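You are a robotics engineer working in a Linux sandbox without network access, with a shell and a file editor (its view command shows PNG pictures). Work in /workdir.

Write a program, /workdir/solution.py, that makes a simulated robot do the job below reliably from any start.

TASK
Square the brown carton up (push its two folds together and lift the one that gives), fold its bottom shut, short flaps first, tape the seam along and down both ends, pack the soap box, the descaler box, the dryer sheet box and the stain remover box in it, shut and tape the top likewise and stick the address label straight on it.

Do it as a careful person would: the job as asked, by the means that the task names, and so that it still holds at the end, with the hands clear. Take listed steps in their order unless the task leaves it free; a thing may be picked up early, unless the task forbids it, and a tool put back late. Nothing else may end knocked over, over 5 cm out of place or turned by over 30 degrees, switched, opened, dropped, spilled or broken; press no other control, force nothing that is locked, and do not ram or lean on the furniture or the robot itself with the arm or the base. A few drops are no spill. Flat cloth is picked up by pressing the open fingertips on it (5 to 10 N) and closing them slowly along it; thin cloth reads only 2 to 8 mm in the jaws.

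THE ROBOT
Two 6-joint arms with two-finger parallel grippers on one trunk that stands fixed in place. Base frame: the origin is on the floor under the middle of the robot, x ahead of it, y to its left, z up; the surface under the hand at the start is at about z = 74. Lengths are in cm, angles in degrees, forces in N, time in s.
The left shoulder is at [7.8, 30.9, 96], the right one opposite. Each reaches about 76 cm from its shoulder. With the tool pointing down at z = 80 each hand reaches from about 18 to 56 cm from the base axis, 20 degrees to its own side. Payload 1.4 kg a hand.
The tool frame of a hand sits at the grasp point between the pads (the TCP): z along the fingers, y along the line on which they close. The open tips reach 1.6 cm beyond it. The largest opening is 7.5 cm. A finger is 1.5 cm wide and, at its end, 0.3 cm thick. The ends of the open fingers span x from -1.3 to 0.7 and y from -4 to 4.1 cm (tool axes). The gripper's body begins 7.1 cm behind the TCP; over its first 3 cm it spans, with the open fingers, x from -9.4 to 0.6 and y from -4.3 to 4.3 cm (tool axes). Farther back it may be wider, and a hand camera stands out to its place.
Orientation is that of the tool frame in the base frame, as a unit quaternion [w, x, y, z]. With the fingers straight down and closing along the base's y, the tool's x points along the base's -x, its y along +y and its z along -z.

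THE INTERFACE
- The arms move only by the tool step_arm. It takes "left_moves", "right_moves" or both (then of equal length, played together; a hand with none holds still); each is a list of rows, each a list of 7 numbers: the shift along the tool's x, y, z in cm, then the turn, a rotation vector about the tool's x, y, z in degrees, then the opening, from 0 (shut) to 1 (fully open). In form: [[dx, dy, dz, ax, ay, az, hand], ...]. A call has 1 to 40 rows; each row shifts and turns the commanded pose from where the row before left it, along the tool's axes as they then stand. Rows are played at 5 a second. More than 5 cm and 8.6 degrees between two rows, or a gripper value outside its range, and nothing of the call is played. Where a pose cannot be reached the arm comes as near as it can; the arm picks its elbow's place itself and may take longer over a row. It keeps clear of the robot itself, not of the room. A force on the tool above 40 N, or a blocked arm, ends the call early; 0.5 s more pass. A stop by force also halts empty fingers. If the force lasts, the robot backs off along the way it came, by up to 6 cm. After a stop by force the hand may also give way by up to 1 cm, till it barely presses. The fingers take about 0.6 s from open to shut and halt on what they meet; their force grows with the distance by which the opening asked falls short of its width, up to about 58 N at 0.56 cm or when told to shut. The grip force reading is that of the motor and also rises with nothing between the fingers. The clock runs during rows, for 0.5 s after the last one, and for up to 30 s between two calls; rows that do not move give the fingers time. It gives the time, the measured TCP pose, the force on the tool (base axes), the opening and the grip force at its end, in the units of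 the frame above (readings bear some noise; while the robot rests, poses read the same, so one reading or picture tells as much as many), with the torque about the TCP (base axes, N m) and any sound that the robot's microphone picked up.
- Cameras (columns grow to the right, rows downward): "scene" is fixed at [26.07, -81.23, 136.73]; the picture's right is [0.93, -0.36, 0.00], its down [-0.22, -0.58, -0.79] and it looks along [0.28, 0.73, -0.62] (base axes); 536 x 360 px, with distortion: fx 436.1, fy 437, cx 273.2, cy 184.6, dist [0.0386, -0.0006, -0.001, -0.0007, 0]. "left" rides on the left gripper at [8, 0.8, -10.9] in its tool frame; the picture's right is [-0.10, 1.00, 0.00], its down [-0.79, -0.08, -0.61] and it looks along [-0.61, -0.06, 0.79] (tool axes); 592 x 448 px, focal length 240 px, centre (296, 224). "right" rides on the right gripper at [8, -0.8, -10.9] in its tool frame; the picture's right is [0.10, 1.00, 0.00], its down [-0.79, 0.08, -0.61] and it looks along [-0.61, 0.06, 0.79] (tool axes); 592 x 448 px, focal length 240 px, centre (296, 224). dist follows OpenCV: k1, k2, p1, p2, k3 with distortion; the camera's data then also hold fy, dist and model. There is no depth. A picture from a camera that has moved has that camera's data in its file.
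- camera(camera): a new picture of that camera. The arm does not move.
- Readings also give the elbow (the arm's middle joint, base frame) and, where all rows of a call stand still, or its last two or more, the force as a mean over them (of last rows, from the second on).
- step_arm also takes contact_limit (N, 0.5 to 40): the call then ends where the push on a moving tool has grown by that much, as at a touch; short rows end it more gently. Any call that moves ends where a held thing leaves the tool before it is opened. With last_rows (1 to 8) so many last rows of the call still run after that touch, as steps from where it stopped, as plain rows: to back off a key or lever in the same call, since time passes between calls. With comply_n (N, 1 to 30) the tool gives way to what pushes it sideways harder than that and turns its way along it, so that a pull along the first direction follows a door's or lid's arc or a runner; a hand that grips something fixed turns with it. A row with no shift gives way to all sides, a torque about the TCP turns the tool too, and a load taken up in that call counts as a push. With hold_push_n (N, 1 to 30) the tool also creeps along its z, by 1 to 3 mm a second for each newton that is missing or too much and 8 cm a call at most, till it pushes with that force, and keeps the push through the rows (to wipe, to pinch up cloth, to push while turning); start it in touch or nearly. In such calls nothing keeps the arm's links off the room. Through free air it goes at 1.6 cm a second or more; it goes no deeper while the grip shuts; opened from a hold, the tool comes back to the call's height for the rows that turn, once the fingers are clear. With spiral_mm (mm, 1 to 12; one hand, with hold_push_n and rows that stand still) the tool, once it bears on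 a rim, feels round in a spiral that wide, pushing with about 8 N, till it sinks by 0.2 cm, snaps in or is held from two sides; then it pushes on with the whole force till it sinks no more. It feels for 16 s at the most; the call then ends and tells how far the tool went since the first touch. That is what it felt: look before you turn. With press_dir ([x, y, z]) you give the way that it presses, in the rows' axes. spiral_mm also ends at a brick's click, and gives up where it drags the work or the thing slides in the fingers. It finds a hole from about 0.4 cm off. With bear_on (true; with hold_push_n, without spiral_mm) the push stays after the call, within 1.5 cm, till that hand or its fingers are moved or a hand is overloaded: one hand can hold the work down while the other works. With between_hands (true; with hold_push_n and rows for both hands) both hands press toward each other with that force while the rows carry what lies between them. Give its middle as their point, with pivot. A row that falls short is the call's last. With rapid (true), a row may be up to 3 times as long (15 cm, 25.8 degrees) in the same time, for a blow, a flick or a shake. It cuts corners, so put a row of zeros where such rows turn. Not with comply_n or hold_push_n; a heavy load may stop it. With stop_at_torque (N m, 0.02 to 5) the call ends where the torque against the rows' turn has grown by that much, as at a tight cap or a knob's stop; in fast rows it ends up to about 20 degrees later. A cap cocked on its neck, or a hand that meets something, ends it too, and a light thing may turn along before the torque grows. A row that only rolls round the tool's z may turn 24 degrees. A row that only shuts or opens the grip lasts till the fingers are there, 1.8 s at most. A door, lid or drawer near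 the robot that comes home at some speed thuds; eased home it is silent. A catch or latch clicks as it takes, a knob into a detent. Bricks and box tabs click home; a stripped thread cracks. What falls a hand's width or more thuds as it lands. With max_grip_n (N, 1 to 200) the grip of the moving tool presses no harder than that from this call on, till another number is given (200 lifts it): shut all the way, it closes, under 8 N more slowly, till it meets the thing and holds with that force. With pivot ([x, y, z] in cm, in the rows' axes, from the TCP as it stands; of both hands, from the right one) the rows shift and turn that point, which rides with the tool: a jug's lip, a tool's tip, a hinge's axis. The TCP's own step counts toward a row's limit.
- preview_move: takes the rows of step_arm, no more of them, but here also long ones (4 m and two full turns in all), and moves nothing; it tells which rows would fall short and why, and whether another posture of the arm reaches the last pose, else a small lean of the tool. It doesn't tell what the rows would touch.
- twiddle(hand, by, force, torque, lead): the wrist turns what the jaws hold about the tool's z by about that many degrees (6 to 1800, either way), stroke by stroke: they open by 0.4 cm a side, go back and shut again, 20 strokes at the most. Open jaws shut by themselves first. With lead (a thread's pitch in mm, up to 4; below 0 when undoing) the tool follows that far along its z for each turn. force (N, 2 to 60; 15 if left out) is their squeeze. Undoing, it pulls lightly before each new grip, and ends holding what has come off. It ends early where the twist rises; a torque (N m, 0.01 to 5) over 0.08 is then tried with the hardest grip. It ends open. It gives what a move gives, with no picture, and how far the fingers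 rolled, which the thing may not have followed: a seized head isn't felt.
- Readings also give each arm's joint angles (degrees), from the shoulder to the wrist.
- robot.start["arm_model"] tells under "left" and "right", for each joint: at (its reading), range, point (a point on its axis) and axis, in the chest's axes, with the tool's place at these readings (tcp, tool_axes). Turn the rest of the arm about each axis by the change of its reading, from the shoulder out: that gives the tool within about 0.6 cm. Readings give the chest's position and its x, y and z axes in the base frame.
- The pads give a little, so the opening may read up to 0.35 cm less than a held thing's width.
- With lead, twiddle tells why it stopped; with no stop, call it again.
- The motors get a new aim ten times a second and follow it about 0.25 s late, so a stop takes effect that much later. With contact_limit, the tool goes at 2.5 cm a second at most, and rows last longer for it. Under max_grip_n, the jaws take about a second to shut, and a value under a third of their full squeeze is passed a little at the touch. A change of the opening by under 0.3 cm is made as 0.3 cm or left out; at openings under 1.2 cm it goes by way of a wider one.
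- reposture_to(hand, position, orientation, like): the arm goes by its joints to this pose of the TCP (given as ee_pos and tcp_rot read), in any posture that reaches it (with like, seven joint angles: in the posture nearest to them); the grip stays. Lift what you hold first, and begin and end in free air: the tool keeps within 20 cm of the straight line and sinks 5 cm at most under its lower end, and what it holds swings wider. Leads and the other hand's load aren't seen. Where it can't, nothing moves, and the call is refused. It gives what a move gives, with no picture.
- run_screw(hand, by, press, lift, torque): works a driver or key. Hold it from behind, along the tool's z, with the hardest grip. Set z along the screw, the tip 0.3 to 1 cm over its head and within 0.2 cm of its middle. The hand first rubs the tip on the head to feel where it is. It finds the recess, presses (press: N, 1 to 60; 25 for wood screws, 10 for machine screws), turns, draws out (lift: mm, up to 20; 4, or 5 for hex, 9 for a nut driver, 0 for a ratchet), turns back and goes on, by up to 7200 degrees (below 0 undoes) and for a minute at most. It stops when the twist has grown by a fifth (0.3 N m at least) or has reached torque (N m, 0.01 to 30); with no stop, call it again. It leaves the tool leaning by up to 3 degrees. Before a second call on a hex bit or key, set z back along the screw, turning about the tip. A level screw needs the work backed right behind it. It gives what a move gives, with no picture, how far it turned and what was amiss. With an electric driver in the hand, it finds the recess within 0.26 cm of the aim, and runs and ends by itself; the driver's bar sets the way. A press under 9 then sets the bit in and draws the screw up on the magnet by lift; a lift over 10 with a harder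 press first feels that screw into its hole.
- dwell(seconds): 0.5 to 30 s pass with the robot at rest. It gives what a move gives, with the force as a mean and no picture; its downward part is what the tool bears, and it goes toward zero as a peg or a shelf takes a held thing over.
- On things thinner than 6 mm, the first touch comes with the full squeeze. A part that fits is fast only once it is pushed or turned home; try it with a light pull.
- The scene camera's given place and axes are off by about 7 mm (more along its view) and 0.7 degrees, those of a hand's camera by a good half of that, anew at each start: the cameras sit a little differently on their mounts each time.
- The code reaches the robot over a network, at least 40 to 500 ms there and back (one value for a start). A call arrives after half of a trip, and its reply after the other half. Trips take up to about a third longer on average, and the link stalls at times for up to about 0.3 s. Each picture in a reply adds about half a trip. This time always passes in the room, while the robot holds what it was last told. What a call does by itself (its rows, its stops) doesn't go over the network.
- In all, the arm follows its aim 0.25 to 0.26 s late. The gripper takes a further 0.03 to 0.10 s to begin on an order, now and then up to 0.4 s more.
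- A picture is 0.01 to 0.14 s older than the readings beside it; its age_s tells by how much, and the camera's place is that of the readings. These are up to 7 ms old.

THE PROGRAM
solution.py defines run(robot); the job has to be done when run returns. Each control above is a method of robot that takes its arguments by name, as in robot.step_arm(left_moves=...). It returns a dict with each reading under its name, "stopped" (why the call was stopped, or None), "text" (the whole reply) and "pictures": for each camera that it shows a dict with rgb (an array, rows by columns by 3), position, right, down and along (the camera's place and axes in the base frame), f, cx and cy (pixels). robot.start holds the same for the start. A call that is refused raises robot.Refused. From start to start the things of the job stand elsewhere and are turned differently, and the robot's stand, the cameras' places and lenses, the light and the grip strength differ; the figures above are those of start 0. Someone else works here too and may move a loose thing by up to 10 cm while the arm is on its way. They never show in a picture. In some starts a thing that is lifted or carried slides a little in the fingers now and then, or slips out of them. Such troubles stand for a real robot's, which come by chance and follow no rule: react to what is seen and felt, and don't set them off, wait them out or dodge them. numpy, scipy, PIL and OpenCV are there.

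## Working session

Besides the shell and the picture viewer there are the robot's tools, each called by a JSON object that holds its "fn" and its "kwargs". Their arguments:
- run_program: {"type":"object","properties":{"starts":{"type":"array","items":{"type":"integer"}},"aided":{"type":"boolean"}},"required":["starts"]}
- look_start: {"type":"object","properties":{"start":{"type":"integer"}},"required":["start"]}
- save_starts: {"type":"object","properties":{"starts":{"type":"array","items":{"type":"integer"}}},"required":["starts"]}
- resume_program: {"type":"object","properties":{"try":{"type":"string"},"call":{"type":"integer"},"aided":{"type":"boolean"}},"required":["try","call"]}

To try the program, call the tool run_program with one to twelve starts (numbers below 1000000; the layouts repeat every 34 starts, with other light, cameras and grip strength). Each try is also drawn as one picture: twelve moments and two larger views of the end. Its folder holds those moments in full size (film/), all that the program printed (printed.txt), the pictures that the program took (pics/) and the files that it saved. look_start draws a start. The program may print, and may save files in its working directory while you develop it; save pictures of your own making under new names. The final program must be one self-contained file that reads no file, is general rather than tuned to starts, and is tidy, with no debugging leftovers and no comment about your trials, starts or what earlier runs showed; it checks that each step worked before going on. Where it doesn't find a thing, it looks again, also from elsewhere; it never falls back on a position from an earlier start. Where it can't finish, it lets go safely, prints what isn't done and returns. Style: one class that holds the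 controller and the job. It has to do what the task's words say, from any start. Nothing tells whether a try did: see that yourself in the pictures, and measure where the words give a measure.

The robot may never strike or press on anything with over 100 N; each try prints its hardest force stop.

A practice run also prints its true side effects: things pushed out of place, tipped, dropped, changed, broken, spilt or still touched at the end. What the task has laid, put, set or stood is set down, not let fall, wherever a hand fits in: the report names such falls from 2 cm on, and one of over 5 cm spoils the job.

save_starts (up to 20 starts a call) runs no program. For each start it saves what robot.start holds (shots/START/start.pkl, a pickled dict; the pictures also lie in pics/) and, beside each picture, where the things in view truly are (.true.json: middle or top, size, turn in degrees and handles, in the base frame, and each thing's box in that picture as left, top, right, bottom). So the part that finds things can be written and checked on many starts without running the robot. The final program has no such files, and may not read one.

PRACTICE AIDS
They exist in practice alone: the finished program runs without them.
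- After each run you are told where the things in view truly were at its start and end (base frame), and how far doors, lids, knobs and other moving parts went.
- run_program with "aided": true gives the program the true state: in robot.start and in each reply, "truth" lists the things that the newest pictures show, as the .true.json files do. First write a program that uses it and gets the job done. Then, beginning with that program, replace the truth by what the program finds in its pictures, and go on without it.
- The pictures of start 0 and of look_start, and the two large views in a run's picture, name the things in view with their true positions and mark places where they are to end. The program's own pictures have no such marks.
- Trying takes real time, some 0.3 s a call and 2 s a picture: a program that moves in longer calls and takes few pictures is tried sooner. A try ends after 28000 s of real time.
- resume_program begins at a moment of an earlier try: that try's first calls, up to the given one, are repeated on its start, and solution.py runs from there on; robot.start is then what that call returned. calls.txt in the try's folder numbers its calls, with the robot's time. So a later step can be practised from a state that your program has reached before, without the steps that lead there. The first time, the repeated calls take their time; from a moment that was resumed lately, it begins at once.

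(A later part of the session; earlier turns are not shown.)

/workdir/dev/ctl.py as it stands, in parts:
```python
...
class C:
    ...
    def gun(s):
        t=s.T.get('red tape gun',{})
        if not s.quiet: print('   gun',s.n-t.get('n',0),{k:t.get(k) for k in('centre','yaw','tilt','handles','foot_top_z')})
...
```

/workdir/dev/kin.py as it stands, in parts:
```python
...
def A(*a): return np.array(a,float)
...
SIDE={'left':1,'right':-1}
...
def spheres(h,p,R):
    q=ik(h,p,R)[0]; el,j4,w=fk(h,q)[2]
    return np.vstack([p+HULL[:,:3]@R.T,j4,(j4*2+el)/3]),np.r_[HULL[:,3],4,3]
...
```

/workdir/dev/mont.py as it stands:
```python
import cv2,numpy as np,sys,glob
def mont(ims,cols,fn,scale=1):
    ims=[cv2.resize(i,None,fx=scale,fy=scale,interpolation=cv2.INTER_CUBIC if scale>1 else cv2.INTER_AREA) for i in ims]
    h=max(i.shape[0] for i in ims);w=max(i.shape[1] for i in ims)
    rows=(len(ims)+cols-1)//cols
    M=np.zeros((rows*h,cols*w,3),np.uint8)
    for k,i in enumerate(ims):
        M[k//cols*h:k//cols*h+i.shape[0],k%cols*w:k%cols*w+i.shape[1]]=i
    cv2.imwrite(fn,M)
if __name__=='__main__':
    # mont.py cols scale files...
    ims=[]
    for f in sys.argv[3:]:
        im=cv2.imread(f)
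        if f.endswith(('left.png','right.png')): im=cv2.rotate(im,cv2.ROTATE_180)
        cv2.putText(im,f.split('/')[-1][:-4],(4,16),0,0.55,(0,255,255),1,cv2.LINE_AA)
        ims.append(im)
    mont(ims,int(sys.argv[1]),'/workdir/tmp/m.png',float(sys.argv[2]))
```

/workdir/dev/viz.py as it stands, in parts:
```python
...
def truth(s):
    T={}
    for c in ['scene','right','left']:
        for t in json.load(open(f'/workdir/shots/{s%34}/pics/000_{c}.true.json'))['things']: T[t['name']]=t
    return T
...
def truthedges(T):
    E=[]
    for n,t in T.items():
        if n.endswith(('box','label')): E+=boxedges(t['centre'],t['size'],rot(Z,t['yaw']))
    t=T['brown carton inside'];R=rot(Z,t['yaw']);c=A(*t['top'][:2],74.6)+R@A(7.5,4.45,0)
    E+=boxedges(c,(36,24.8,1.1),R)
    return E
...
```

View /workdir/tmp/m.png

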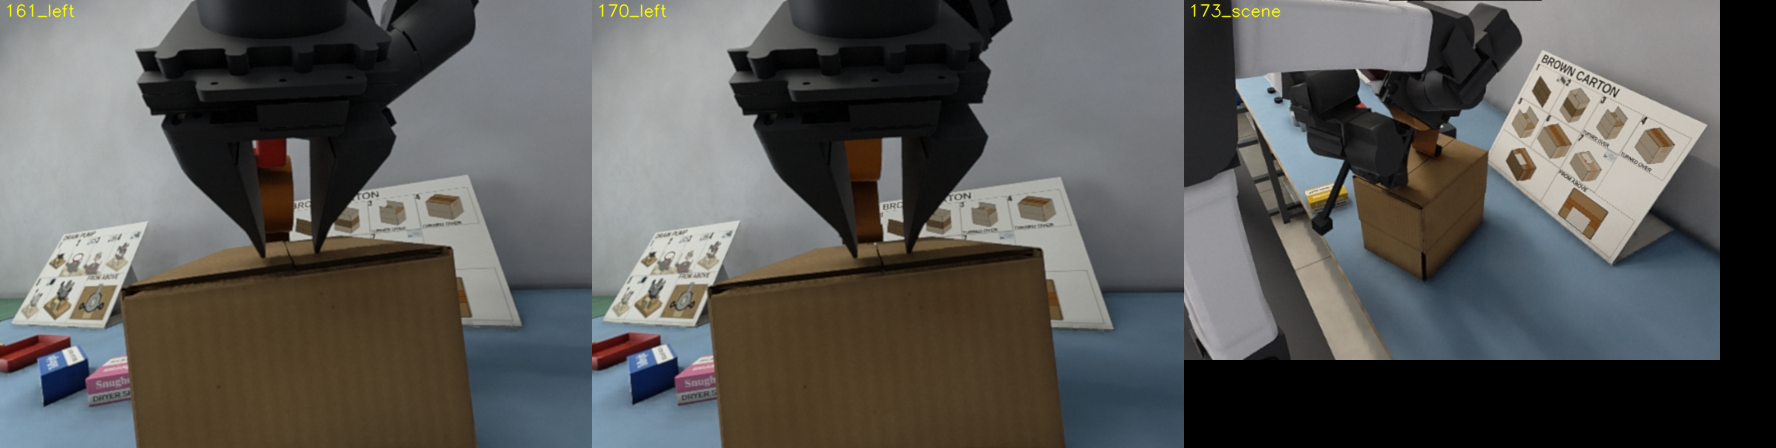

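```bash
cd /workdir; ls runs/01[3-8]*/pics/*.png | head -60
```

```text
runs/013_start18/pics/000_left.png
runs/013_start18/pics/000_right.png
runs/013_start18/pics/000_scene.png
runs/013_start18/pics/002_right.png
runs/013_start18/pics/004_right.png
runs/013_start18/pics/007_right.png
runs/013_start18/pics/009_right.png
runs/013_start18/pics/017_left.png
runs/013_start18/pics/020_left.png
runs/013_start18/pics/022_left.png
runs/013_start18/pics/025_left.png
runs/013_start18/pics/027_left.png
runs/013_start18/pics/028_scene.png
runs/014_start18/pics/000_left.png
runs/014_start18/pics/000_right.png
runs/014_start18/pics/000_scene.png
runs/014_start18/pics/002_right.png
runs/014_start18/pics/004_right.png
runs/014_start18/pics/007_right.png
runs/014_start18/pics/009_right.png
runs/014_start18/pics/018_left.png
runs/014_start18/pics/020_left.png
runs/014_start18/pics/023_left.png
runs/014_start18/pics/025_left.png
runs/014_start18/pics/028_left.png
runs/014_start18/pics/029_scene.png
runs/015_start18/pics/000_left.png
runs/015_start18/pics/000_right.png
runs/015_start18/pics/000_scene.png
runs/015_start18/pics/008_scene.png
runs/015_start18/pics/010_left.png
runs/015_start18/pics/013_left.png
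runs/015_start18/pics/015_left.png
runs/015_start18/pics/018_left.png
runs/015_start18/pics/020_left.png
runs/016_start3/pics/085_scene.png
runs/016_start3/pics/088_scene.png
runs/017_start3/pics/087_scene.png
runs/017_start3/pics/090_scene.png
runs/018_start3/pics/085_scene.png
runs/018_start3/pics/089_scene.png
```

```bash
cd /workdir; python dev/mont.py 3 1 runs/015_start18/pics/0[12]*_left.png runs/013_start18/pics/004_right.png
```

```text
(no output)
```

View /workdir/tmp/m.png

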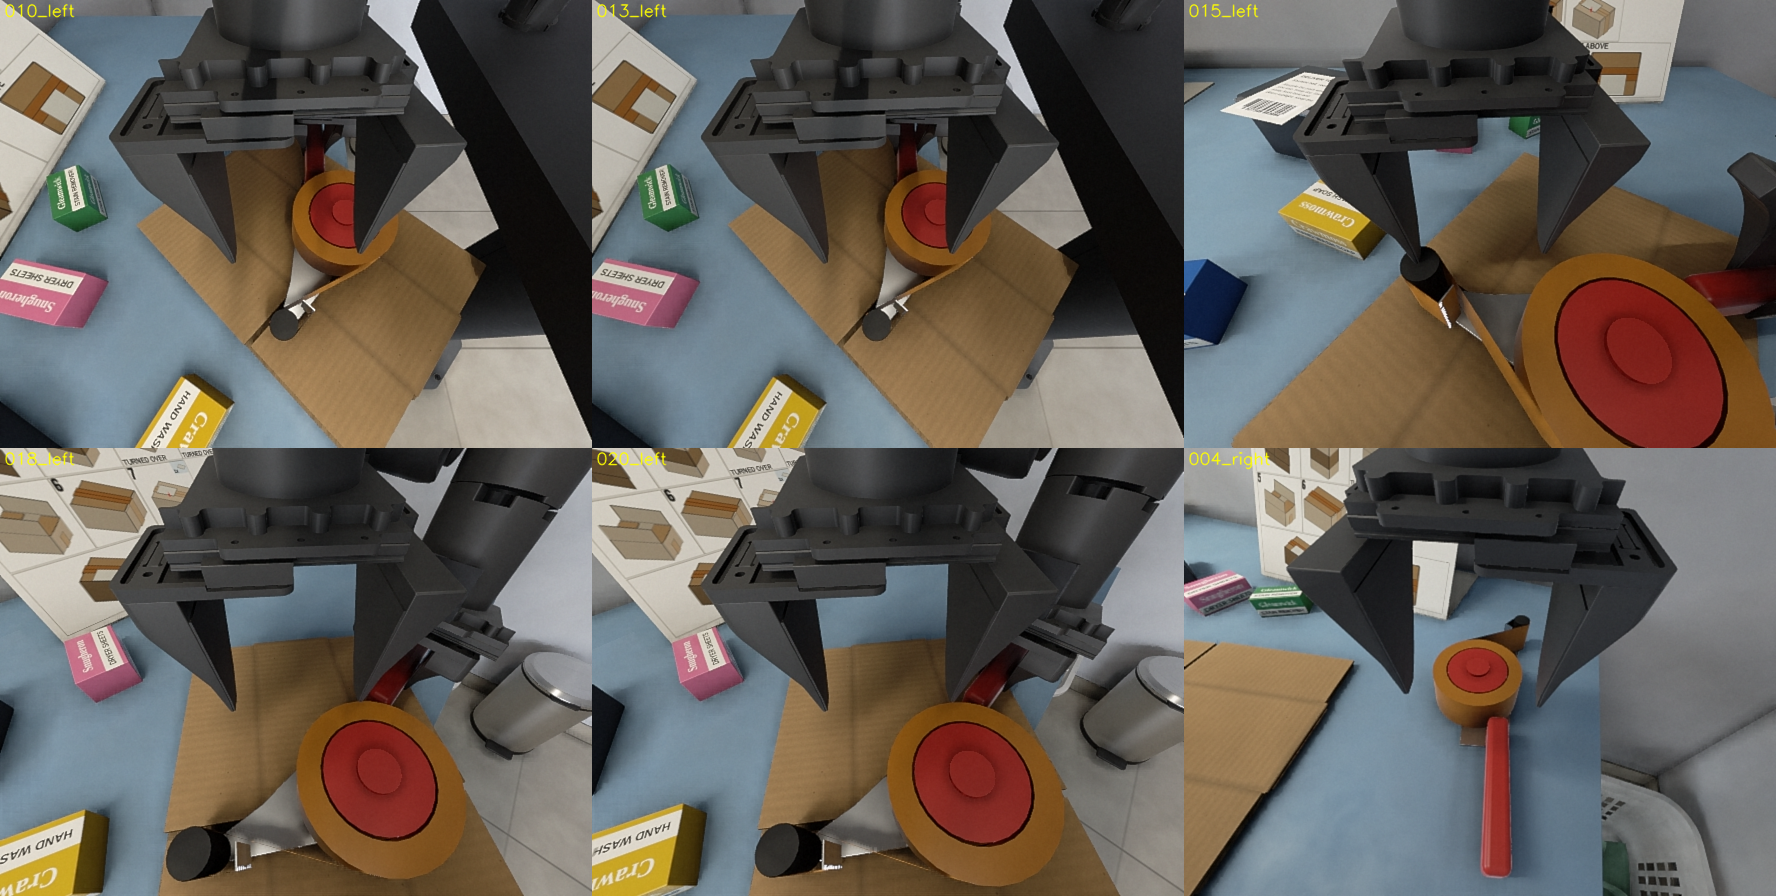

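```bash
cd /workdir
cat > dev/fast.py <<'E'
import numpy as np, math
from kin import A,SIDE,X,Y,Z
def rot(ax,deg):
    c,s=math.cos(math.radians(deg)),math.sin(math.radians(deg)); x,y,z=ax/np.linalg.norm(ax); C=1-c
    return np.array([[c+x*x*C,x*y*C-z*s,x*z*C+y*s],[y*x*C+z*s,c+y*y*C,y*z*C-x*s],[z*x*C-y*s,z*y*C+x*s,c+z*z*C]])
def down(yaw=0,tilt=0,roll=0): return rot(Z,yaw)@rot(Y,180-tilt)@rot(Z,roll)
LO=A(-148,-88,25,-88,-88,-118); HI=A(148,118,175,88,88,118)
L1=26.4; L2=math.hypot(24.5,6)
HULL=A((-0.3,0,1,1),(-2.3,0,-3.5,2.5),(-2,2.5,-8.5,2.3),(-2,-2.5,-8.5,2.3),(-7,2.5,-8.5,2.3),(-7,-2.5,-8.5,2.3),(-4.4,0,-12,3.5),(8,0,-11.5,2.7),(2.5,0,-12.5,2),(-4.4,0,-16.6,4))
RAD=np.r_[HULL[:,3],4,4,3.3,3.3,3.5,4.5,4,4]
def arm(h,p,R):
    '''margin, q, spheres'''
    b=A(6,30*SIDE[h],96); w=p-R@A(4.4,0,16.62)-b
    q0=math.atan2(w[1],w[0]); c,s=math.cos(q0),math.sin(q0)
    M=np.array([[c,s,0],[-s,c,0],[0,0,1]])@R
    a=math.atan2(M[0,2],M[2,2])
    if a<-math.pi/2: a+=2*math.pi
    q4=-math.asin(max(-1,min(1,M[1,2]))); q5=math.atan2(M[1,0],M[1,1])
    r=math.hypot(w[0],w[1])-2-7.4*math.sin(a); z=w[2]-7.4*math.cos(a); d=math.hypot(r,z)
    e=math.acos(max(-1,min(1,(d*d-L1*L1-L2*L2)/(2*L1*L2))))
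    q1=math.atan2(r,z)-math.atan2(L2*math.sin(e),L1+L2*math.cos(e)); q2=e+math.atan2(6,24.5)
    q=np.degrees([q0,q1,q2,a-q1-q2,q4,q5]); m=min((q-LO).min(),(HI-q).min())-5*max(0,d-L1-L2)
    el=A(L1*math.sin(q1),L1*math.cos(q1)); j4=A(r,z); fa=A(math.sin(q1+q2),math.cos(q1+q2))
    pts=np.array([j4+3.7*A(math.sin(a),math.cos(a)),j4,j4-7*fa,j4-14*fa,j4-21*fa,el,el*0.7,el*0.4])
    S=np.column_stack([(pts[:,0]+2)*c,(pts[:,0]+2)*s,pts[:,1]])+b
    return m,q,np.vstack([p+HULL[:,:3]@R.T,S])
def gap(a,ra,b,rb): return (np.linalg.norm(a[:,None]-b[None],axis=2)-ra[:,None]-rb[None]).min()
def trunk(S,r): return (np.hypot(np.maximum(S[:,0]-15.3,0),np.maximum(np.abs(S[:,2]-88.3)-1,0))-r).min()
def gunR(yaw,lean):
    u=rot(Z,yaw)@X; s,c=math.sin(math.radians(lean)),math.cos(math.radians(lean)); xg=-(u*s+Z*c); yg=-(u*c-Z*s)
    return np.column_stack([xg,yg,np.cross(xg,yg)])
GUN=A((-5,0,0,2),(-1,0,0,2),(6,0,0,2),(13.2,2.55,0,5.8),(19,-1,0,3),(23.5,-3.3,0,2.5))
TIP=A(-0.3,0,1.6)
E
cat > tmp/k2.py <<'E'
import sys; sys.path.insert(0,'/workdir/dev')
from fast import *
np.set_printoptions(precision=0,suppress=True,linewidth=200)
path=((15,-4,5),(12.1,-4.5,5),(12.1,2,5),(5,1.3,10),(-2,1.3,30),(-11,1.5,50),(-12.1,-5,50),(-12.1,-6,25))
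def right(o,yaw,t,k,gx=3.2):
    u,dz,ln=path[k]; Q=gunR(yaw+180,ln); r=o+rot(Z,yaw)@X*u+Z*dz; og=r-Q@A(23.5,-3.3,0)
    R=Q@down(0,t); m,q,S=arm('right',og+Q@A(gx,0,-1.9)-R@TIP,R)
    return min(m,3*trunk(S,RAD)),q,np.vstack([S,og+GUN[:,:3]@Q.T]),np.r_[RAD,GUN[:,3]]
for t in (15,25,35,45,55):
  res=[]
  for yaw in range(-180,180,10):
    for x in (32,36,40,44,48):
      for y in range(-24,9,4):
        m=99; info=[]
        for top in (91.9,84.5):
            o=A(x,y,top); RR=[]
            for k in range(len(path)):
                RR.append(right(o,yaw,t,k)); m=min(m,RR[-1][0])
                if m<3: break
            if m<3: break
            best=(-99,)
            for ul in (-3,-6):
              for tl in (-15,0,15,30,45,60):
                for roll in (0,180):
                  for side in (0,15,-15):
                    R=rot(Z,yaw)@rot(X,side)@down(0,tl,roll); p=o+rot(Z,yaw)@X*ul-R@TIP
                    ml=min(arm('left',p+Z*6,R)[0],99); 
                    if ml<best[0]: continue
                    m2,q,S=arm('left',p,R); g=min(gap(S,RAD,r[2],r[3]) for r in RR[:4])
                    sc=min(ml,m2,3*trunk(S,RAD),4*g)-abs(side)*.2
                    if sc>best[0]: best=(round(sc),ul,tl,roll,side,round(g))
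            info.append(best)
        if m>=3: res.append((round(min(m,*[b[0] for b in info])),round(m),yaw,x,y,info))
  res.sort(reverse=True); print('t',t,len(res))
  seen={}
  for r in res:
      k=r[2]//30
      if seen.get(k,0)<2 and r[0]>-5: print('  ',r); seen[k]=seen.get(k,0)+1
E
time python tmp/k2.py
```

```text
t 15 0
t 25 0
t 35 0
t 45 0
t 55 0
real	0m2.772s
user	0m2.375s
sys	0m0.175s
```

```bash
cd /workdir; cat > tmp/k2.py <<'E'
import sys; sys.path.insert(0,'/workdir/dev')
from fast import *
np.set_printoptions(precision=0,suppress=True,linewidth=200)
path=((14.5,-4,10),(12.1,-4,10),(12.1,-2,20),(12.1,2,38),(5,1.3,38),(-2,1.3,45),(-11,1.5,50),(-12.1,-5,50),(-12.1,-6,25))
def right(o,yaw,t,rev,k,gx=5):
    u,dz,ln=path[k]; Q=gunR(yaw+180,ln); r=o+rot(Z,yaw)@X*u+Z*dz; og=r-Q@A(23.5,-3.3,0)
    R=Q@down(0,t,180*rev); m,q,S=arm('right',og+Q@A(gx,0,-1.9)-R@TIP,R)
    return min(m,3*trunk(S,RAD)),q,np.vstack([S,og+GUN[:,:3]@Q.T]),np.r_[RAD,GUN[:,3]]
for rev,t in [(0,t) for t in (-20,0,15,25,35,45,55,65)]+[(1,t) for t in (-15,0,15,30,45)]:
  res=[]
  pick=min(arm('right',A(x,y,76)+rot(Z,a)@X*5,rot(Z,a)@down(0,t,180*rev))[0] for x,y,a in((38,-44,10),(48,-50,24),(40,-52,15)))
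  for yaw in range(-180,180,10):
    for x in (32,36,40,44,48):
      for y in range(-24,9,4):
        m=99; info=[]
        for top in (91.9,84.5):
            o=A(x,y,top); RR=[]
            for k in range(len(path)):
                RR.append(right(o,yaw,t,rev,k)); m=min(m,RR[-1][0])
                if m<0: break
            if m<0: break
            best=(-99,)
            for ul in (-3,-6):
              for tl in (-15,0,15,30,45,60):
                for roll in (0,180):
                  for side in (0,15,-15):
                    R=rot(Z,yaw)@rot(X,side)@down(0,tl,roll); p=o+rot(Z,yaw)@X*ul-R@TIP
                    ml=min(arm('left',p+Z*6,R)[0],99); 
                    if ml<best[0]: continue
                    m2,q,S=arm('left',p,R); g=min(gap(S,RAD,r[2],r[3]) for r in RR[:5])
                    sc=min(ml,m2,3*trunk(S,RAD),4*g)-abs(side)*.2
                    if sc>best[0]: best=(round(sc),ul,tl,roll,side,round(g))
            info.append(best)
        if m>=0: res.append((round(min(m,*[b[0] for b in info])),round(m),yaw,x,y,info))
  res.sort(reverse=True); print('rev',rev,'t',t,'pick %.0f'%pick,len(res),'best right',sorted([r[1:5] for r in res],reverse=True)[:2])
  seen={}
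  for r in res:
      k=r[2]//30
      if seen.get(k,0)<1 and r[0]>-10: print('  ',r); seen[k]=seen.get(k,0)+1
E
time python tmp/k2.py
```

```text
rev 0 t -20 pick -40 0 best right []
rev 0 t 0 pick 2 0 best right []
rev 0 t 15 pick 39 0 best right []
rev 0 t 25 pick 53 0 best right []
rev 0 t 35 pick 48 0 best right []
rev 0 t 45 pick 40 0 best right []
rev 0 t 55 pick 33 0 best right []
rev 0 t 65 pick 24 0 best right []
rev 1 t -15 pick -33 3 best right [(3, -60, 48, 8), (1, -60, 48, 4)]
   (3, 3, -60, 48, 8, [(21, -6, 60, 0, 0, 5), (21, -6, 60, 0, 0, 5)])
   (0, 0, -70, 48, 8, [(21, -6, 60, 0, 0, 5), (21, -6, 60, 0, 0, 5)])
rev 1 t 0 pick -29 216 best right [(23, -80, 48, -4), (22, -80, 48, -8)]
   (22, 23, -80, 48, -4, [(22, -6, 60, 0, 0, 5), (22, -6, 60, 0, 0, 5)])
   (17, 19, -100, 48, -12, [(17, -6, 60, 0, 15, 5), (22, -6, 60, 0, 0, 5)])
   (12, 12, -60, 48, 8, [(22, -6, 60, 0, 0, 5), (22, -6, 60, 0, 0, 5)])
   (10, 10, -20, 48, 8, [(22, -6, 60, 0, 0, 5), (22, -6, 60, 0, 0, 5)])
rev 1 t 15 pick -26 170 best right [(31, -80, 48, -24), (28, -70, 48, -8)]
   (24, 31, -80, 48, -24, [(24, -6, 60, 0, 0, 6), (24, -6, 60, 0, 0, 6)])
   (22, 22, -60, 48, 4, [(24, -6, 60, 0, 0, 6), (24, -6, 60, 0, 0, 6)])
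   (17, 17, -100, 48, -20, [(21, -6, 60, 0, 15, 6), (21, -6, 60, 0, 15, 6)])
   (13, 13, -30, 48, 8, [(24, -6, 60, 0, 0, 6), (24, -6, 60, 0, 0, 6)])
   (5, 5, 0, 40, 8, [(13, -6, 45, 0, 0, 4), (13, -3, 60, 0, 0, 4)])
rev 1 t 30 pick -25 268 best right [(30, -70, 48, -24), (28, -70, 48, -20)]
   (25, 30, -70, 48, -24, [(25, -6, 60, 0, 0, 6), (25, -6, 60, 0, 0, 6)])
   (22, 22, -60, 48, -8, [(25, -6, 60, 0, 0, 6), (25, -6, 60, 0, 0, 6)])
   (12, 12, -30, 48, 4, [(25, -6, 60, 0, 0, 6), (25, -6, 60, 0, 0, 6)])
   (4, 5, 0, 36, 8, [(10, -6, 45, 0, 0, 3), (4, -3, 60, 0, 0, 4)])
rev 1 t 45 pick -27 145 best right [(25, -70, 48, -24), (23, -60, 48, -16)]
   (25, 25, -70, 48, -24, [(25, -6, 60, 0, 0, 6), (25, -6, 60, 0, 0, 6)])
   (23, 23, -60, 48, -16, [(25, -6, 60, 0, 0, 6), (25, -6, 60, 0, 0, 6)])
   (12, 12, -20, 40, -4, [(15, -3, 60, 0, 0, 4), (16, -3, 60, 0, 0, 4)])
   (4, 8, 0, 36, -8, [(7, -6, 45, 180, 0, 2), (4, -3, 60, 0, 0, 3)])
real	0m46.112s
user	0m45.094s
sys	0m0.153s
```

```bash
cd /workdir; cat > tmp/lay.py <<'E'
import sys; sys.path.insert(0,'/workdir/dev')
from viz import *
ims=[]
for s in range(34):
    T=truth(s); im=np.full((260,300,3),255,np.uint8); k=2.6
    f=lambda p:(int(150-p[1]*k-5*k),int(260-(p[0]-0)*k))
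    for x in (20,40,60,80): cv2.line(im,f((x,60)),f((x,-70)),(225,225,225))
    for y in (-40,-20,0,20,40): cv2.line(im,f((0,y)),f((100,y)),(225,225,225) if y else (180,180,180))
    def rect(c,sx,sy,yaw,col):
        R=rot(Z,yaw); cv2.polylines(im,[np.array([f(A(*c[:2],0)+R@A(i*sx/2,j*sy/2,0)) for i,j in((1,1),(1,-1),(-1,-1),(-1,1))])],True,col,1,cv2.LINE_AA)
    for n,t in T.items():
        col={'soap box':(0,190,220),'descaler box':(255,0,0),'dryer sheet box':(200,100,255),'stain remover box':(0,160,0),'address label':(0,0,0),'red tape gun':(0,0,255),'label feeder':(90,90,90),'carton leaflet':(120,120,120)}.get(n)
        if col: rect(t['centre'],*t['size'][:2],t['yaw'],col)
        elif 'carton' not in n and 'centre' in t: cv2.circle(im,f(t['centre']),2,(150,150,150))
    if 'brown carton inside' in T:
        t=T['brown carton inside'];R=rot(Z,t['yaw']);c=A(*t['top'][:2],74.6)+R@A(7.5,4.45,0); rect(c,36,24.8,t['yaw'],(20,80,140))
    for y in (30,-30): cv2.circle(im,f((6,y)),4,(0,0,0),-1)
    cv2.putText(im,str(s),(3,14),0,0.5,(0,0,0)); cv2.rectangle(im,(0,0),(299,259),(0,0,0)); ims.append(im[10:])
    cv2.putText(ims[-1],str(s),(3,20),0,0.6,(0,0,0))
ims+= [ims[0]*0]*2
cv2.imwrite('/workdir/tmp/m.png',np.vstack([np.hstack(ims[i:i+6]) for i in range(0,36,6)]))
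E
python tmp/lay.py
```

```text
(no output)
```

View /workdir/tmp/m.png

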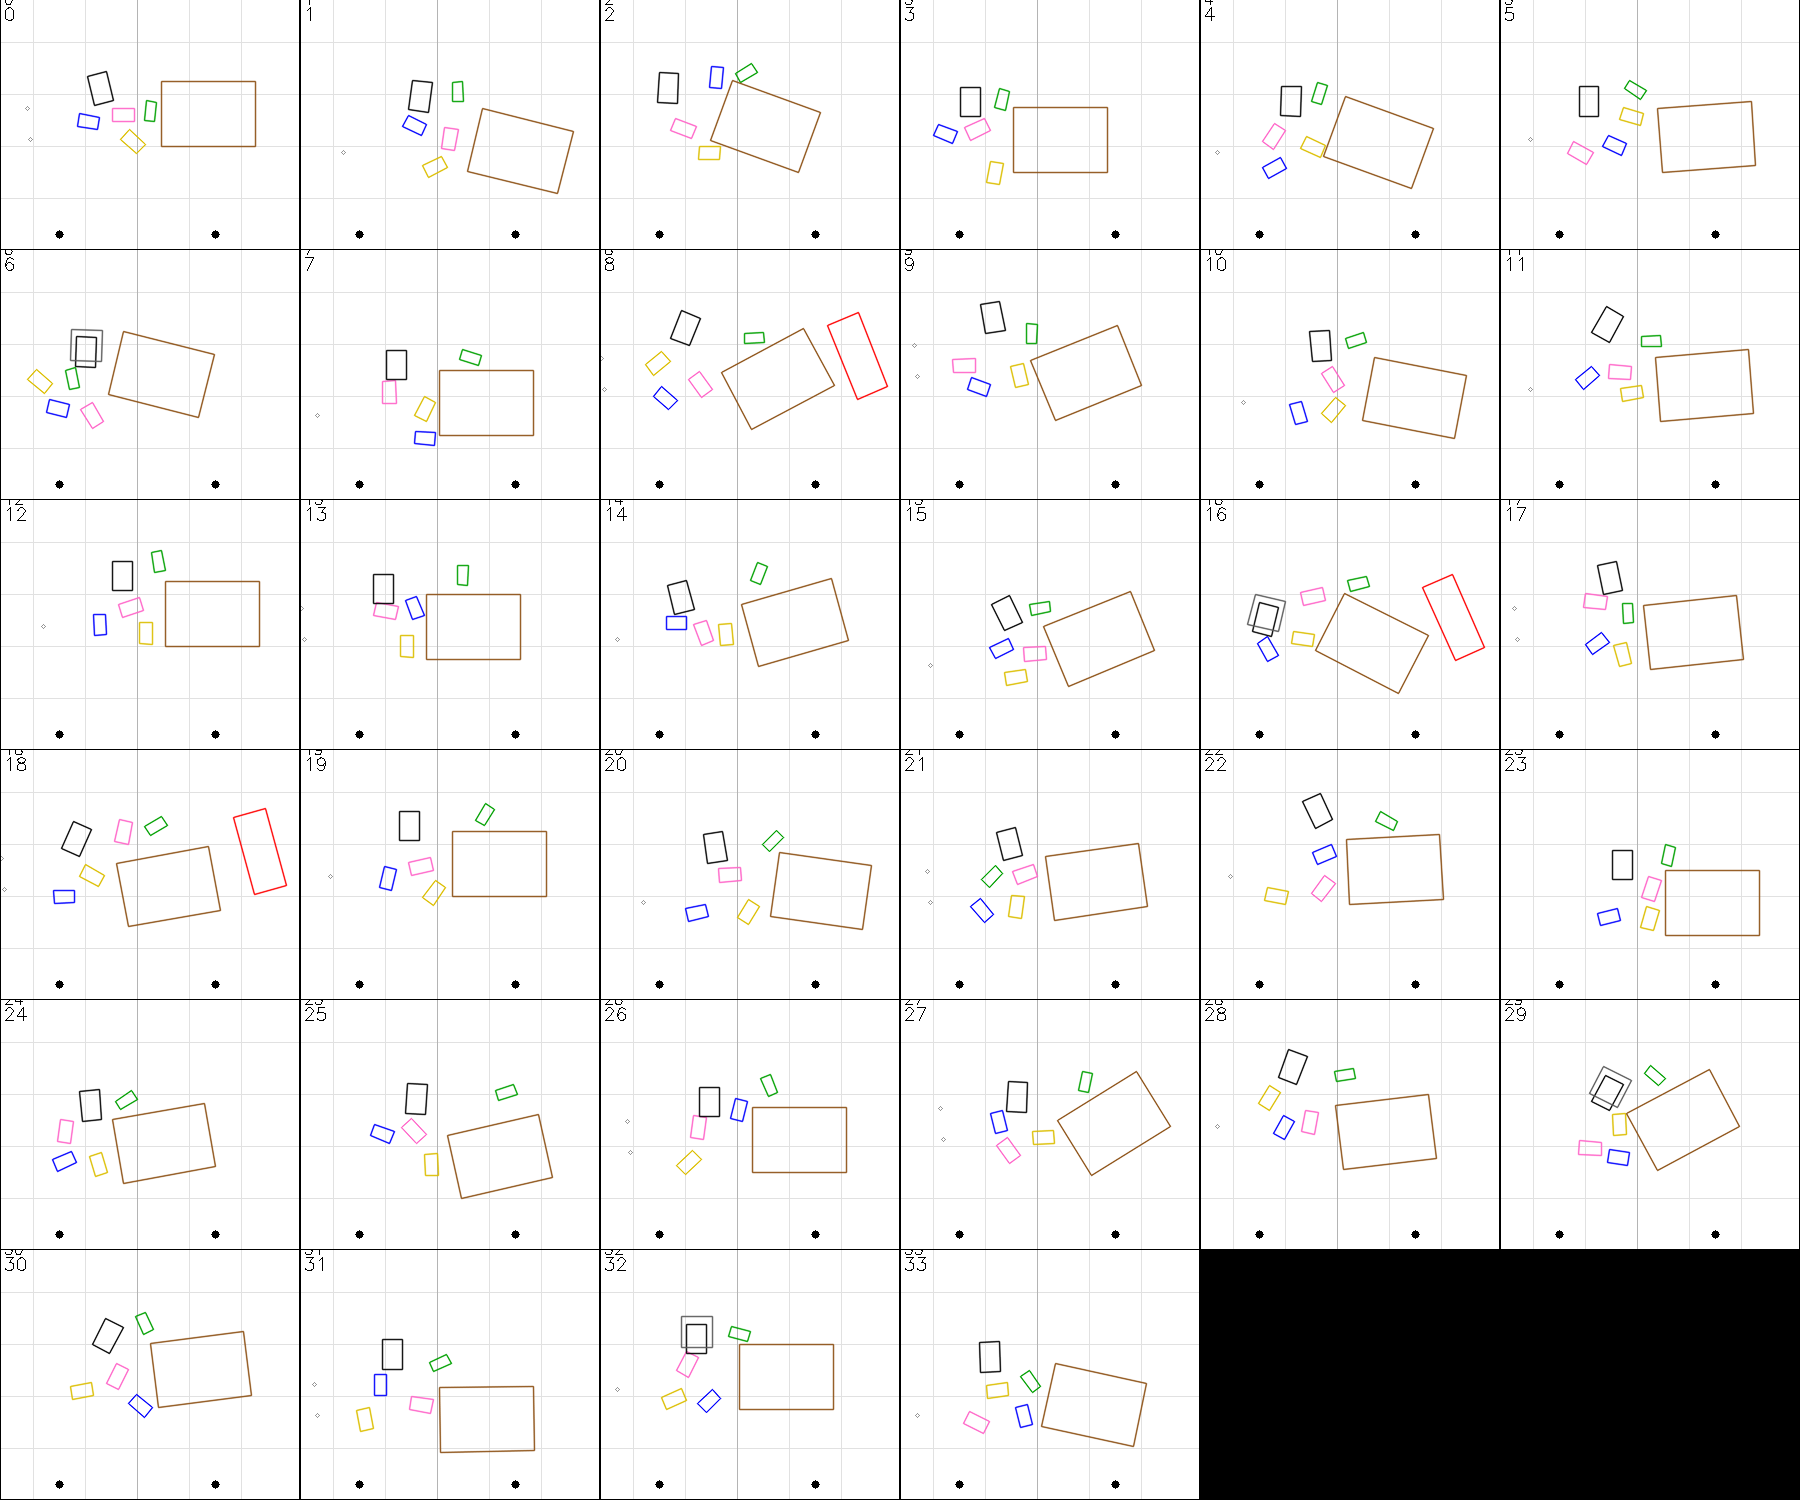

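```bash
cd /workdir
cat > tmp/k3.py <<'E'
import sys,itertools; sys.path.insert(0,'/workdir/dev')
from fast import *
np.set_printoptions(precision=0,suppress=True,linewidth=200)
def sc(h,poses):
    m=99
    for p,R in poses:
        a,q,S=arm(h,p-R@TIP,R); m=min(m,a,4*trunk(S,RAD),6*((S[2:,2]-RAD[2:]).min()-74))
    return m
def best(h,f,*opts): return max((sc(h,f(*o)),o) for o in itertools.product(*opts))
def prims(x,y,yaw,zt):
    G=rot(Z,yaw); o=A(x,y,zt); P=lambda a,b,c:o+G@A(a,b,c); r={}
    for h,s in SIDE.items():
        k=h[0]
        if zt>90: r['true'+k]=best(h,lambda t:[(P(s*10.6,0,z),G@rot(Z,a)@down(-90,t)) for z,a in((4,0),(5,38),(5,-15),(9,0))],(15,30,45,60))
        r['short'+k]=best(h,lambda t,w:[(P(s*u,0,z),G@down(90+90*s+w,t)) for u,z in((12.5,5.5),(5,1),(6.5,-4.5),(8,9))],(35,42,50),(-20,0,20))
    r['pinchFar']=best('right',lambda al:[(o+G@A(0,-7.5,0)+G@rot(X,-b)@A(u,0,4),G@rot(X,-b)@down(0,al)) for b,u in((0,-12),(0,-6.5),(30,-6.5),(66,-6.5))],(60,69,78))
    r['pinchNear']=best('right',lambda al:[(o+G@A(0,7.5,0)+G@rot(X,b)@A(u,0,4),G@rot(X,b)@down(0,al)) for b,u in((0,-12),(0,-6.5),(30,-6.5),(66,-6.5))],(60,69,78))
    r['ratL']=best('left',lambda t,w:[(P(u,2.5,z),G@down(180+w,t)) for u,z in((-5,4),(-5,-1),(5,-1))],(42,55),(0,20))
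    r['nearL']=best('left',lambda t,w:[(P(5,v,z),G@down(w,t)) for v,z in((9,6),(4,5),(1.6,0.4))],(15,25,35,45),(-90,-120,-150))
    r['holdL']=best('left',lambda t:[(P(6,0,z),G@down(180,t)) for z in(0,7)],(45,55,60))
    path=((14.5,-4,10),(12.1,-4,10),(12.1,-2,20),(12.1,2,30),(5,1.3,30),(-2,1.3,45),(-11,1.5,50),(-12.1,-5,50),(-12.1,-6,25))
    def tp(t):
        L=[]
        for u,dz,ln in path:
            Q=gunR(yaw,ln); L.append((P(-u,0,dz+.25)+Q@A(5.5-23.5,3.3,-1.9),Q@down(0,t,180)))
        return L
    r['tape']=best('right',tp,(15,30))
    return r
for zt in (91.65,84.3):
 for yaw in (75,90,105):
  for x in (34,40,46):
    for y in (-10,-16,-22):
        r=prims(x,y,yaw,zt)
        print(zt,yaw,x,y,' '.join(f'{k}:{v[0]:.0f}' for k,v in r.items()))
E
time python tmp/k3.py
```

```text
91.65 75 34 -10 truel:24 shortl:48 truer:29 shortr:28 pinchFar:3 pinchNear:4 ratL:48 nearL:48 holdL:37 tape:-87
91.65 75 34 -16 truel:11 shortl:49 truer:29 shortr:26 pinchFar:0 pinchNear:-16 ratL:44 nearL:46 holdL:40 tape:-44
91.65 75 34 -22 truel:-22 shortl:46 truer:30 shortr:18 pinchFar:-6 pinchNear:-23 ratL:43 nearL:45 holdL:40 tape:8
91.65 75 40 -10 truel:30 shortl:45 truer:38 shortr:41 pinchFar:13 pinchNear:3 ratL:48 nearL:50 holdL:31 tape:-59
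91.65 75 40 -16 truel:19 shortl:46 truer:38 shortr:35 pinchFar:12 pinchNear:-20 ratL:44 nearL:48 holdL:33 tape:-24
91.65 75 40 -22 truel:-24 shortl:30 truer:38 shortr:26 pinchFar:-5 pinchNear:-29 ratL:30 nearL:44 holdL:21 tape:10
91.65 75 46 -10 truel:32 shortl:34 truer:48 shortr:47 pinchFar:24 pinchNear:3 ratL:45 nearL:49 holdL:9 tape:-56
91.65 75 46 -16 truel:13 shortl:20 truer:52 shortr:42 pinchFar:11 pinchNear:-24 ratL:34 nearL:46 holdL:-14 tape:-26
91.65 75 46 -22 truel:-32 shortl:-15 truer:50 shortr:31 pinchFar:-9 pinchNear:-37 ratL:-12 nearL:35 holdL:-25 tape:14
91.65 90 34 -10 truel:4 shortl:46 truer:32 shortr:33 pinchFar:7 pinchNear:-21 ratL:49 nearL:42 holdL:47 tape:-15
91.65 90 34 -16 truel:-12 shortl:49 truer:33 shortr:19 pinchFar:-9 pinchNear:-29 ratL:46 nearL:42 holdL:51 tape:9
91.65 90 34 -22 truel:-36 shortl:46 truer:32 shortr:9 pinchFar:-46 pinchNear:-34 ratL:37 nearL:42 holdL:48 tape:10
91.65 90 40 -10 truel:1 shortl:50 truer:44 shortr:35 pinchFar:1 pinchNear:-30 ratL:48 nearL:49 holdL:44 tape:9
91.65 90 40 -16 truel:-27 shortl:48 truer:44 shortr:22 pinchFar:-15 pinchNear:-38 ratL:45 nearL:46 holdL:48 tape:13
91.65 90 40 -22 truel:-48 shortl:45 truer:44 shortr:11 pinchFar:-33 pinchNear:-45 ratL:31 nearL:45 holdL:45 tape:16
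91.65 90 46 -10 truel:-0 shortl:47 truer:53 shortr:34 pinchFar:-15 pinchNear:-44 ratL:45 nearL:49 holdL:42 tape:-11
91.65 90 46 -16 truel:-35 shortl:45 truer:53 shortr:22 pinchFar:-40 pinchNear:-52 ratL:38 nearL:46 holdL:42 tape:18
91.65 90 46 -22 truel:-60 shortl:29 truer:51 shortr:9 pinchFar:-60 pinchNear:-64 ratL:2 nearL:36 holdL:29 tape:22
91.65 105 34 -10 truel:0 shortl:45 truer:37 shortr:17 pinchFar:-17 pinchNear:-36 ratL:39 nearL:32 holdL:47 tape:12
91.65 105 34 -16 truel:-12 shortl:49 truer:37 shortr:7 pinchFar:-47 pinchNear:-41 ratL:35 nearL:31 holdL:47 tape:13
91.65 105 34 -22 truel:-39 shortl:46 truer:32 shortr:-1 pinchFar:-44 pinchNear:-45 ratL:34 nearL:31 holdL:47 tape:17
91.65 105 40 -10 truel:-6 shortl:51 truer:50 shortr:14 pinchFar:-45 pinchNear:-50 ratL:47 nearL:47 holdL:52 tape:18
91.65 105 40 -16 truel:-30 shortl:49 truer:45 shortr:5 pinchFar:-58 pinchNear:-54 ratL:43 nearL:42 holdL:50 tape:20
91.65 105 40 -22 truel:-50 shortl:46 truer:36 shortr:-3 pinchFar:-72 pinchNear:-62 ratL:26 nearL:39 holdL:48 tape:23
91.65 105 46 -10 truel:-26 shortl:49 truer:51 shortr:8 pinchFar:-70 pinchNear:-85 ratL:45 nearL:50 holdL:50 tape:25
91.65 105 46 -16 truel:-44 shortl:47 truer:44 shortr:-2 pinchFar:-83 pinchNear:-89 ratL:36 nearL:47 holdL:48 tape:27
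91.65 105 46 -22 truel:-63 shortl:41 truer:36 shortr:-12 pinchFar:-96 pinchNear:-97 ratL:-12 nearL:34 holdL:44 tape:31
84.3 75 34 -10 shortl:47 shortr:33 pinchFar:-24 pinchNear:8 ratL:44 nearL:38 holdL:46 tape:-68
84.3 75 34 -16 shortl:44 shortr:31 pinchFar:-3 pinchNear:-4 ratL:41 nearL:38 holdL:44 tape:-23
84.3 75 34 -22 shortl:41 shortr:25 pinchFar:-6 pinchNear:-23 ratL:38 nearL:35 holdL:41 tape:8
84.3 75 40 -10 shortl:44 shortr:43 pinchFar:-5 pinchNear:10 ratL:44 nearL:47 holdL:36 tape:-46
84.3 75 40 -16 shortl:41 shortr:38 pinchFar:6 pinchNear:-9 ratL:41 nearL:46 holdL:38 tape:-2
84.3 75 40 -22 shortl:33 shortr:38 pinchFar:2 pinchNear:-21 ratL:35 nearL:42 holdL:36 tape:10
84.3 75 46 -10 shortl:39 shortr:49 pinchFar:8 pinchNear:3 ratL:41 nearL:45 holdL:29 tape:-44
84.3 75 46 -16 shortl:31 shortr:45 pinchFar:14 pinchNear:-14 ratL:37 nearL:43 holdL:21 tape:-13
84.3 75 46 -22 shortl:23 shortr:43 pinchFar:7 pinchNear:-31 ratL:21 nearL:38 holdL:-13 tape:14
84.3 90 34 -10 shortl:46 shortr:34 pinchFar:7 pinchNear:-12 ratL:45 nearL:35 holdL:50 tape:8
84.3 90 34 -16 shortl:45 shortr:34 pinchFar:-5 pinchNear:-21 ratL:43 nearL:29 holdL:48 tape:9
84.3 90 34 -22 shortl:43 shortr:24 pinchFar:-46 pinchNear:-32 ratL:37 nearL:29 holdL:45 tape:10
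84.3 90 40 -10 shortl:46 shortr:44 pinchFar:13 pinchNear:-22 ratL:44 nearL:42 holdL:47 tape:11
84.3 90 40 -16 shortl:44 shortr:37 pinchFar:-1 pinchNear:-29 ratL:41 nearL:41 holdL:45 tape:13
84.3 90 40 -22 shortl:40 shortr:27 pinchFar:-27 pinchNear:-36 ratL:35 nearL:33 holdL:42 tape:17
84.3 90 46 -10 shortl:43 shortr:44 pinchFar:5 pinchNear:-35 ratL:42 nearL:47 holdL:42 tape:16
84.3 90 46 -16 shortl:39 shortr:35 pinchFar:-16 pinchNear:-44 ratL:37 nearL:44 holdL:41 tape:18
84.3 90 46 -22 shortl:31 shortr:25 pinchFar:-42 pinchNear:-60 ratL:24 nearL:39 holdL:37 tape:22
84.3 105 34 -10 shortl:45 shortr:32 pinchFar:-7 pinchNear:-29 ratL:34 nearL:28 holdL:42 tape:3
84.3 105 34 -16 shortl:45 shortr:22 pinchFar:-47 pinchNear:-31 ratL:34 nearL:25 holdL:43 tape:5
84.3 105 34 -22 shortl:42 shortr:10 pinchFar:-44 pinchNear:-39 ratL:34 nearL:20 holdL:43 tape:5
84.3 105 40 -10 shortl:47 shortr:31 pinchFar:-20 pinchNear:-43 ratL:44 nearL:33 holdL:50 tape:18
84.3 105 40 -16 shortl:44 shortr:22 pinchFar:-44 pinchNear:-48 ratL:40 nearL:33 holdL:47 tape:18
84.3 105 40 -22 shortl:41 shortr:14 pinchFar:-55 pinchNear:-56 ratL:34 nearL:23 holdL:44 tape:18
84.3 105 46 -10 shortl:44 shortr:24 pinchFar:-53 pinchNear:-78 ratL:41 nearL:42 holdL:47 tape:25
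84.3 105 46 -16 shortl:42 shortr:16 pinchFar:-67 pinchNear:-83 ratL:36 nearL:40 holdL:44 tape:27
84.3 105 46 -22 shortl:37 shortr:8 pinchFar:-80 pinchNear:-91 ratL:19 nearL:33 holdL:41 tape:31
real	0m1.682s
user	0m1.668s
sys	0m0.106s
```

```bash
cd /workdir; python - <<'E'
s=open('tmp/k3.py').read()
a=s.index("    r['pinchFar']"); b=s.index("    r['holdL']")
s=s[:a]+'''    for nm,k in(('Far',-1),('Near',1)):
        r['pin'+nm]=best('left',lambda al:[(o+G@A(0,7.5*k,0)+G@rot(X,k*b)@A(u,0,4),G@rot(X,k*b)@down(180,al)) for b,u in((0,12),(0,6.5),(30,6.5),(66,6.5))],(60,69,78))
        r['rat'+nm]=best('right',lambda t,w:[(P(u,-2.5*k,z),G@down(w,t)) for u,z in((5,4),(5,-1),(-5,-1))],(30,42),(0,-20,-40))
        r['oth'+nm]=best('right',lambda t,w:[(P(-5,-k*v,z),G@down(w,t)) for v,z in((9,6),(4,5),(1.6,0.4))],(15,25,35,45),(0,30*k,60*k,90*k))
    if zt>90:
        r['tlongL']=best('left',lambda t,v:[(P(u,v,z),G@down(180,t)) for u,z in((5,4),(1,5),(5,9))],(15,30,45,60),(7.5,-7.5))
'''+s[b:]
s=s.replace("(75,90,105)","(45,60,75,90,105)").replace("(34,40,46)","(36,44)").replace("(-10,-16,-22)","(-15,-22)")
open('tmp/k3.py','w').write(s)
E
python tmp/k3.py
```

```text
91.65 45 36 -15 truel:47 shortl:-20 truer:10 shortr:25 pinFar:-100 ratFar:30 othFar:34 pinNear:-125 ratNear:39 othNear:37 tlongL:-29 holdL:-53 tape:-149
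91.65 45 36 -22 truel:44 shortl:-35 truer:17 shortr:18 pinFar:-106 ratFar:30 othFar:31 pinNear:-142 ratNear:39 othNear:33 tlongL:-39 holdL:-64 tape:-116
91.65 45 44 -15 truel:45 shortl:-54 truer:16 shortr:39 pinFar:-139 ratFar:44 othFar:48 pinNear:-161 ratNear:50 othNear:48 tlongL:-52 holdL:-86 tape:-162
91.65 45 44 -22 truel:24 shortl:-66 truer:28 shortr:36 pinFar:-145 ratFar:45 othFar:44 pinNear:-177 ratNear:52 othNear:43 tlongL:-69 holdL:-97 tape:-120
91.65 60 36 -15 truel:35 shortl:31 truer:25 shortr:28 pinFar:-42 ratFar:39 othFar:38 pinNear:-82 ratNear:43 othNear:40 tlongL:21 holdL:4 tape:-111
91.65 60 36 -22 truel:29 shortl:14 truer:29 shortr:19 pinFar:-47 ratFar:39 othFar:31 pinNear:-71 ratNear:45 othNear:28 tlongL:28 holdL:-21 tape:-62
91.65 60 44 -15 truel:40 shortl:-21 truer:36 shortr:40 pinFar:-83 ratFar:50 othFar:50 pinNear:-123 ratNear:51 othNear:38 tlongL:-15 holdL:-43 tape:-92
91.65 60 44 -22 truel:6 shortl:-35 truer:44 shortr:39 pinFar:-89 ratFar:50 othFar:45 pinNear:-128 ratNear:52 othNear:27 tlongL:-23 holdL:-55 tape:-44
91.65 75 36 -15 truel:17 shortl:48 truer:30 shortr:32 pinFar:26 ratFar:44 othFar:36 pinNear:5 ratNear:45 othNear:26 tlongL:38 holdL:39 tape:-38
91.65 75 36 -22 truel:-20 shortl:44 truer:32 shortr:21 pinFar:24 ratFar:39 othFar:30 pinNear:11 ratNear:47 othNear:13 tlongL:42 holdL:38 tape:8
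91.65 75 44 -15 truel:26 shortl:33 truer:49 shortr:43 pinFar:-20 ratFar:50 othFar:47 pinNear:3 ratNear:52 othNear:19 tlongL:34 holdL:16 tape:-30
91.65 75 44 -22 truel:-29 shortl:7 truer:46 shortr:30 pinFar:-21 ratFar:52 othFar:46 pinNear:6 ratNear:52 othNear:6 tlongL:36 holdL:-17 tape:13
91.65 90 36 -15 truel:-12 shortl:50 truer:34 shortr:22 pinFar:31 ratFar:44 othFar:37 pinNear:20 ratNear:50 othNear:9 tlongL:49 holdL:50 tape:10
91.65 90 36 -22 truel:-40 shortl:47 truer:34 shortr:10 pinFar:37 ratFar:40 othFar:33 pinNear:28 ratNear:44 othNear:3 tlongL:47 holdL:47 tape:12
91.65 90 44 -15 truel:-29 shortl:46 truer:51 shortr:24 pinFar:29 ratFar:50 othFar:46 pinNear:15 ratNear:52 othNear:-12 tlongL:47 holdL:45 tape:16
91.65 90 44 -22 truel:-56 shortl:37 truer:50 shortr:10 pinFar:29 ratFar:51 othFar:46 pinNear:22 ratNear:52 othNear:-25 tlongL:45 holdL:38 tape:20
91.65 105 36 -15 truel:-13 shortl:49 truer:42 shortr:8 pinFar:30 ratFar:42 othFar:36 pinNear:23 ratNear:50 othNear:-2 tlongL:49 holdL:51 tape:15
91.65 105 36 -22 truel:-42 shortl:47 truer:34 shortr:-1 pinFar:31 ratFar:37 othFar:33 pinNear:23 ratNear:45 othNear:-3 tlongL:45 holdL:49 tape:18
91.65 105 44 -15 truel:-36 shortl:48 truer:46 shortr:2 pinFar:35 ratFar:51 othFar:50 pinNear:32 ratNear:51 othNear:-36 tlongL:50 holdL:49 tape:25
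91.65 105 44 -22 truel:-58 shortl:44 truer:36 shortr:-8 pinFar:42 ratFar:43 othFar:46 pinNear:36 ratNear:42 othNear:-35 tlongL:46 holdL:46 tape:28
84.3 45 36 -15 shortl:12 shortr:24 pinFar:-85 ratFar:12 othFar:29 pinNear:-120 ratNear:26 othNear:37 holdL:-31 tape:-134
84.3 45 36 -22 shortl:-20 shortr:24 pinFar:-92 ratFar:12 othFar:29 pinNear:-136 ratNear:26 othNear:35 holdL:-48 tape:-99
84.3 45 44 -15 shortl:-42 shortr:43 pinFar:-125 ratFar:44 othFar:43 pinNear:-156 ratNear:47 othNear:47 holdL:-67 tape:-147
84.3 45 44 -22 shortl:-54 shortr:36 pinFar:-132 ratFar:43 othFar:43 pinNear:-172 ratNear:48 othNear:48 holdL:-80 tape:-103
84.3 60 36 -15 shortl:37 shortr:30 pinFar:-32 ratFar:26 othFar:38 pinNear:-74 ratNear:41 othNear:41 holdL:24 tape:-93
84.3 60 36 -22 shortl:31 shortr:28 pinFar:-40 ratFar:26 othFar:35 pinNear:-62 ratNear:42 othNear:39 holdL:8 tape:-42
84.3 60 44 -15 shortl:15 shortr:44 pinFar:-71 ratFar:49 othFar:48 pinNear:-117 ratNear:48 othNear:49 holdL:-31 tape:-74
84.3 60 44 -22 shortl:-20 shortr:40 pinFar:-81 ratFar:50 othFar:44 pinNear:-122 ratNear:49 othNear:43 holdL:-43 tape:-31
84.3 75 36 -15 shortl:44 shortr:33 pinFar:22 ratFar:39 othFar:37 pinNear:7 ratNear:50 othNear:42 holdL:43 tape:-21
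84.3 75 36 -22 shortl:40 shortr:32 pinFar:25 ratFar:40 othFar:35 pinNear:11 ratNear:44 othNear:29 holdL:40 tape:8
84.3 75 44 -15 shortl:37 shortr:46 pinFar:-12 ratFar:50 othFar:47 pinNear:3 ratNear:49 othNear:35 holdL:32 tape:-16
84.3 75 44 -22 shortl:31 shortr:43 pinFar:-15 ratFar:51 othFar:42 pinNear:6 ratNear:50 othNear:23 holdL:16 tape:13
84.3 90 36 -15 shortl:45 shortr:36 pinFar:14 ratFar:39 othFar:37 pinNear:20 ratNear:51 othNear:25 holdL:48 tape:10
84.3 90 36 -22 shortl:42 shortr:26 pinFar:22 ratFar:40 othFar:33 pinNear:26 ratNear:46 othNear:20 holdL:44 tape:14
84.3 90 44 -15 shortl:42 shortr:38 pinFar:24 ratFar:51 othFar:46 pinNear:15 ratNear:50 othNear:12 holdL:43 tape:16
84.3 90 44 -22 shortl:36 shortr:26 pinFar:28 ratFar:52 othFar:45 pinNear:22 ratNear:51 othNear:6 holdL:39 tape:20
84.3 105 36 -15 shortl:46 shortr:25 pinFar:5 ratFar:43 othFar:38 pinNear:16 ratNear:52 othNear:16 holdL:49 tape:6
84.3 105 36 -22 shortl:43 shortr:11 pinFar:9 ratFar:34 othFar:35 pinNear:16 ratNear:47 othNear:15 holdL:46 tape:6
84.3 105 44 -15 shortl:43 shortr:19 pinFar:20 ratFar:51 othFar:49 pinNear:25 ratNear:49 othNear:-13 holdL:46 tape:25
84.3 105 44 -22 shortl:38 shortr:10 pinFar:29 ratFar:50 othFar:44 pinNear:32 ratNear:48 othNear:-5 holdL:42 tape:28
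```

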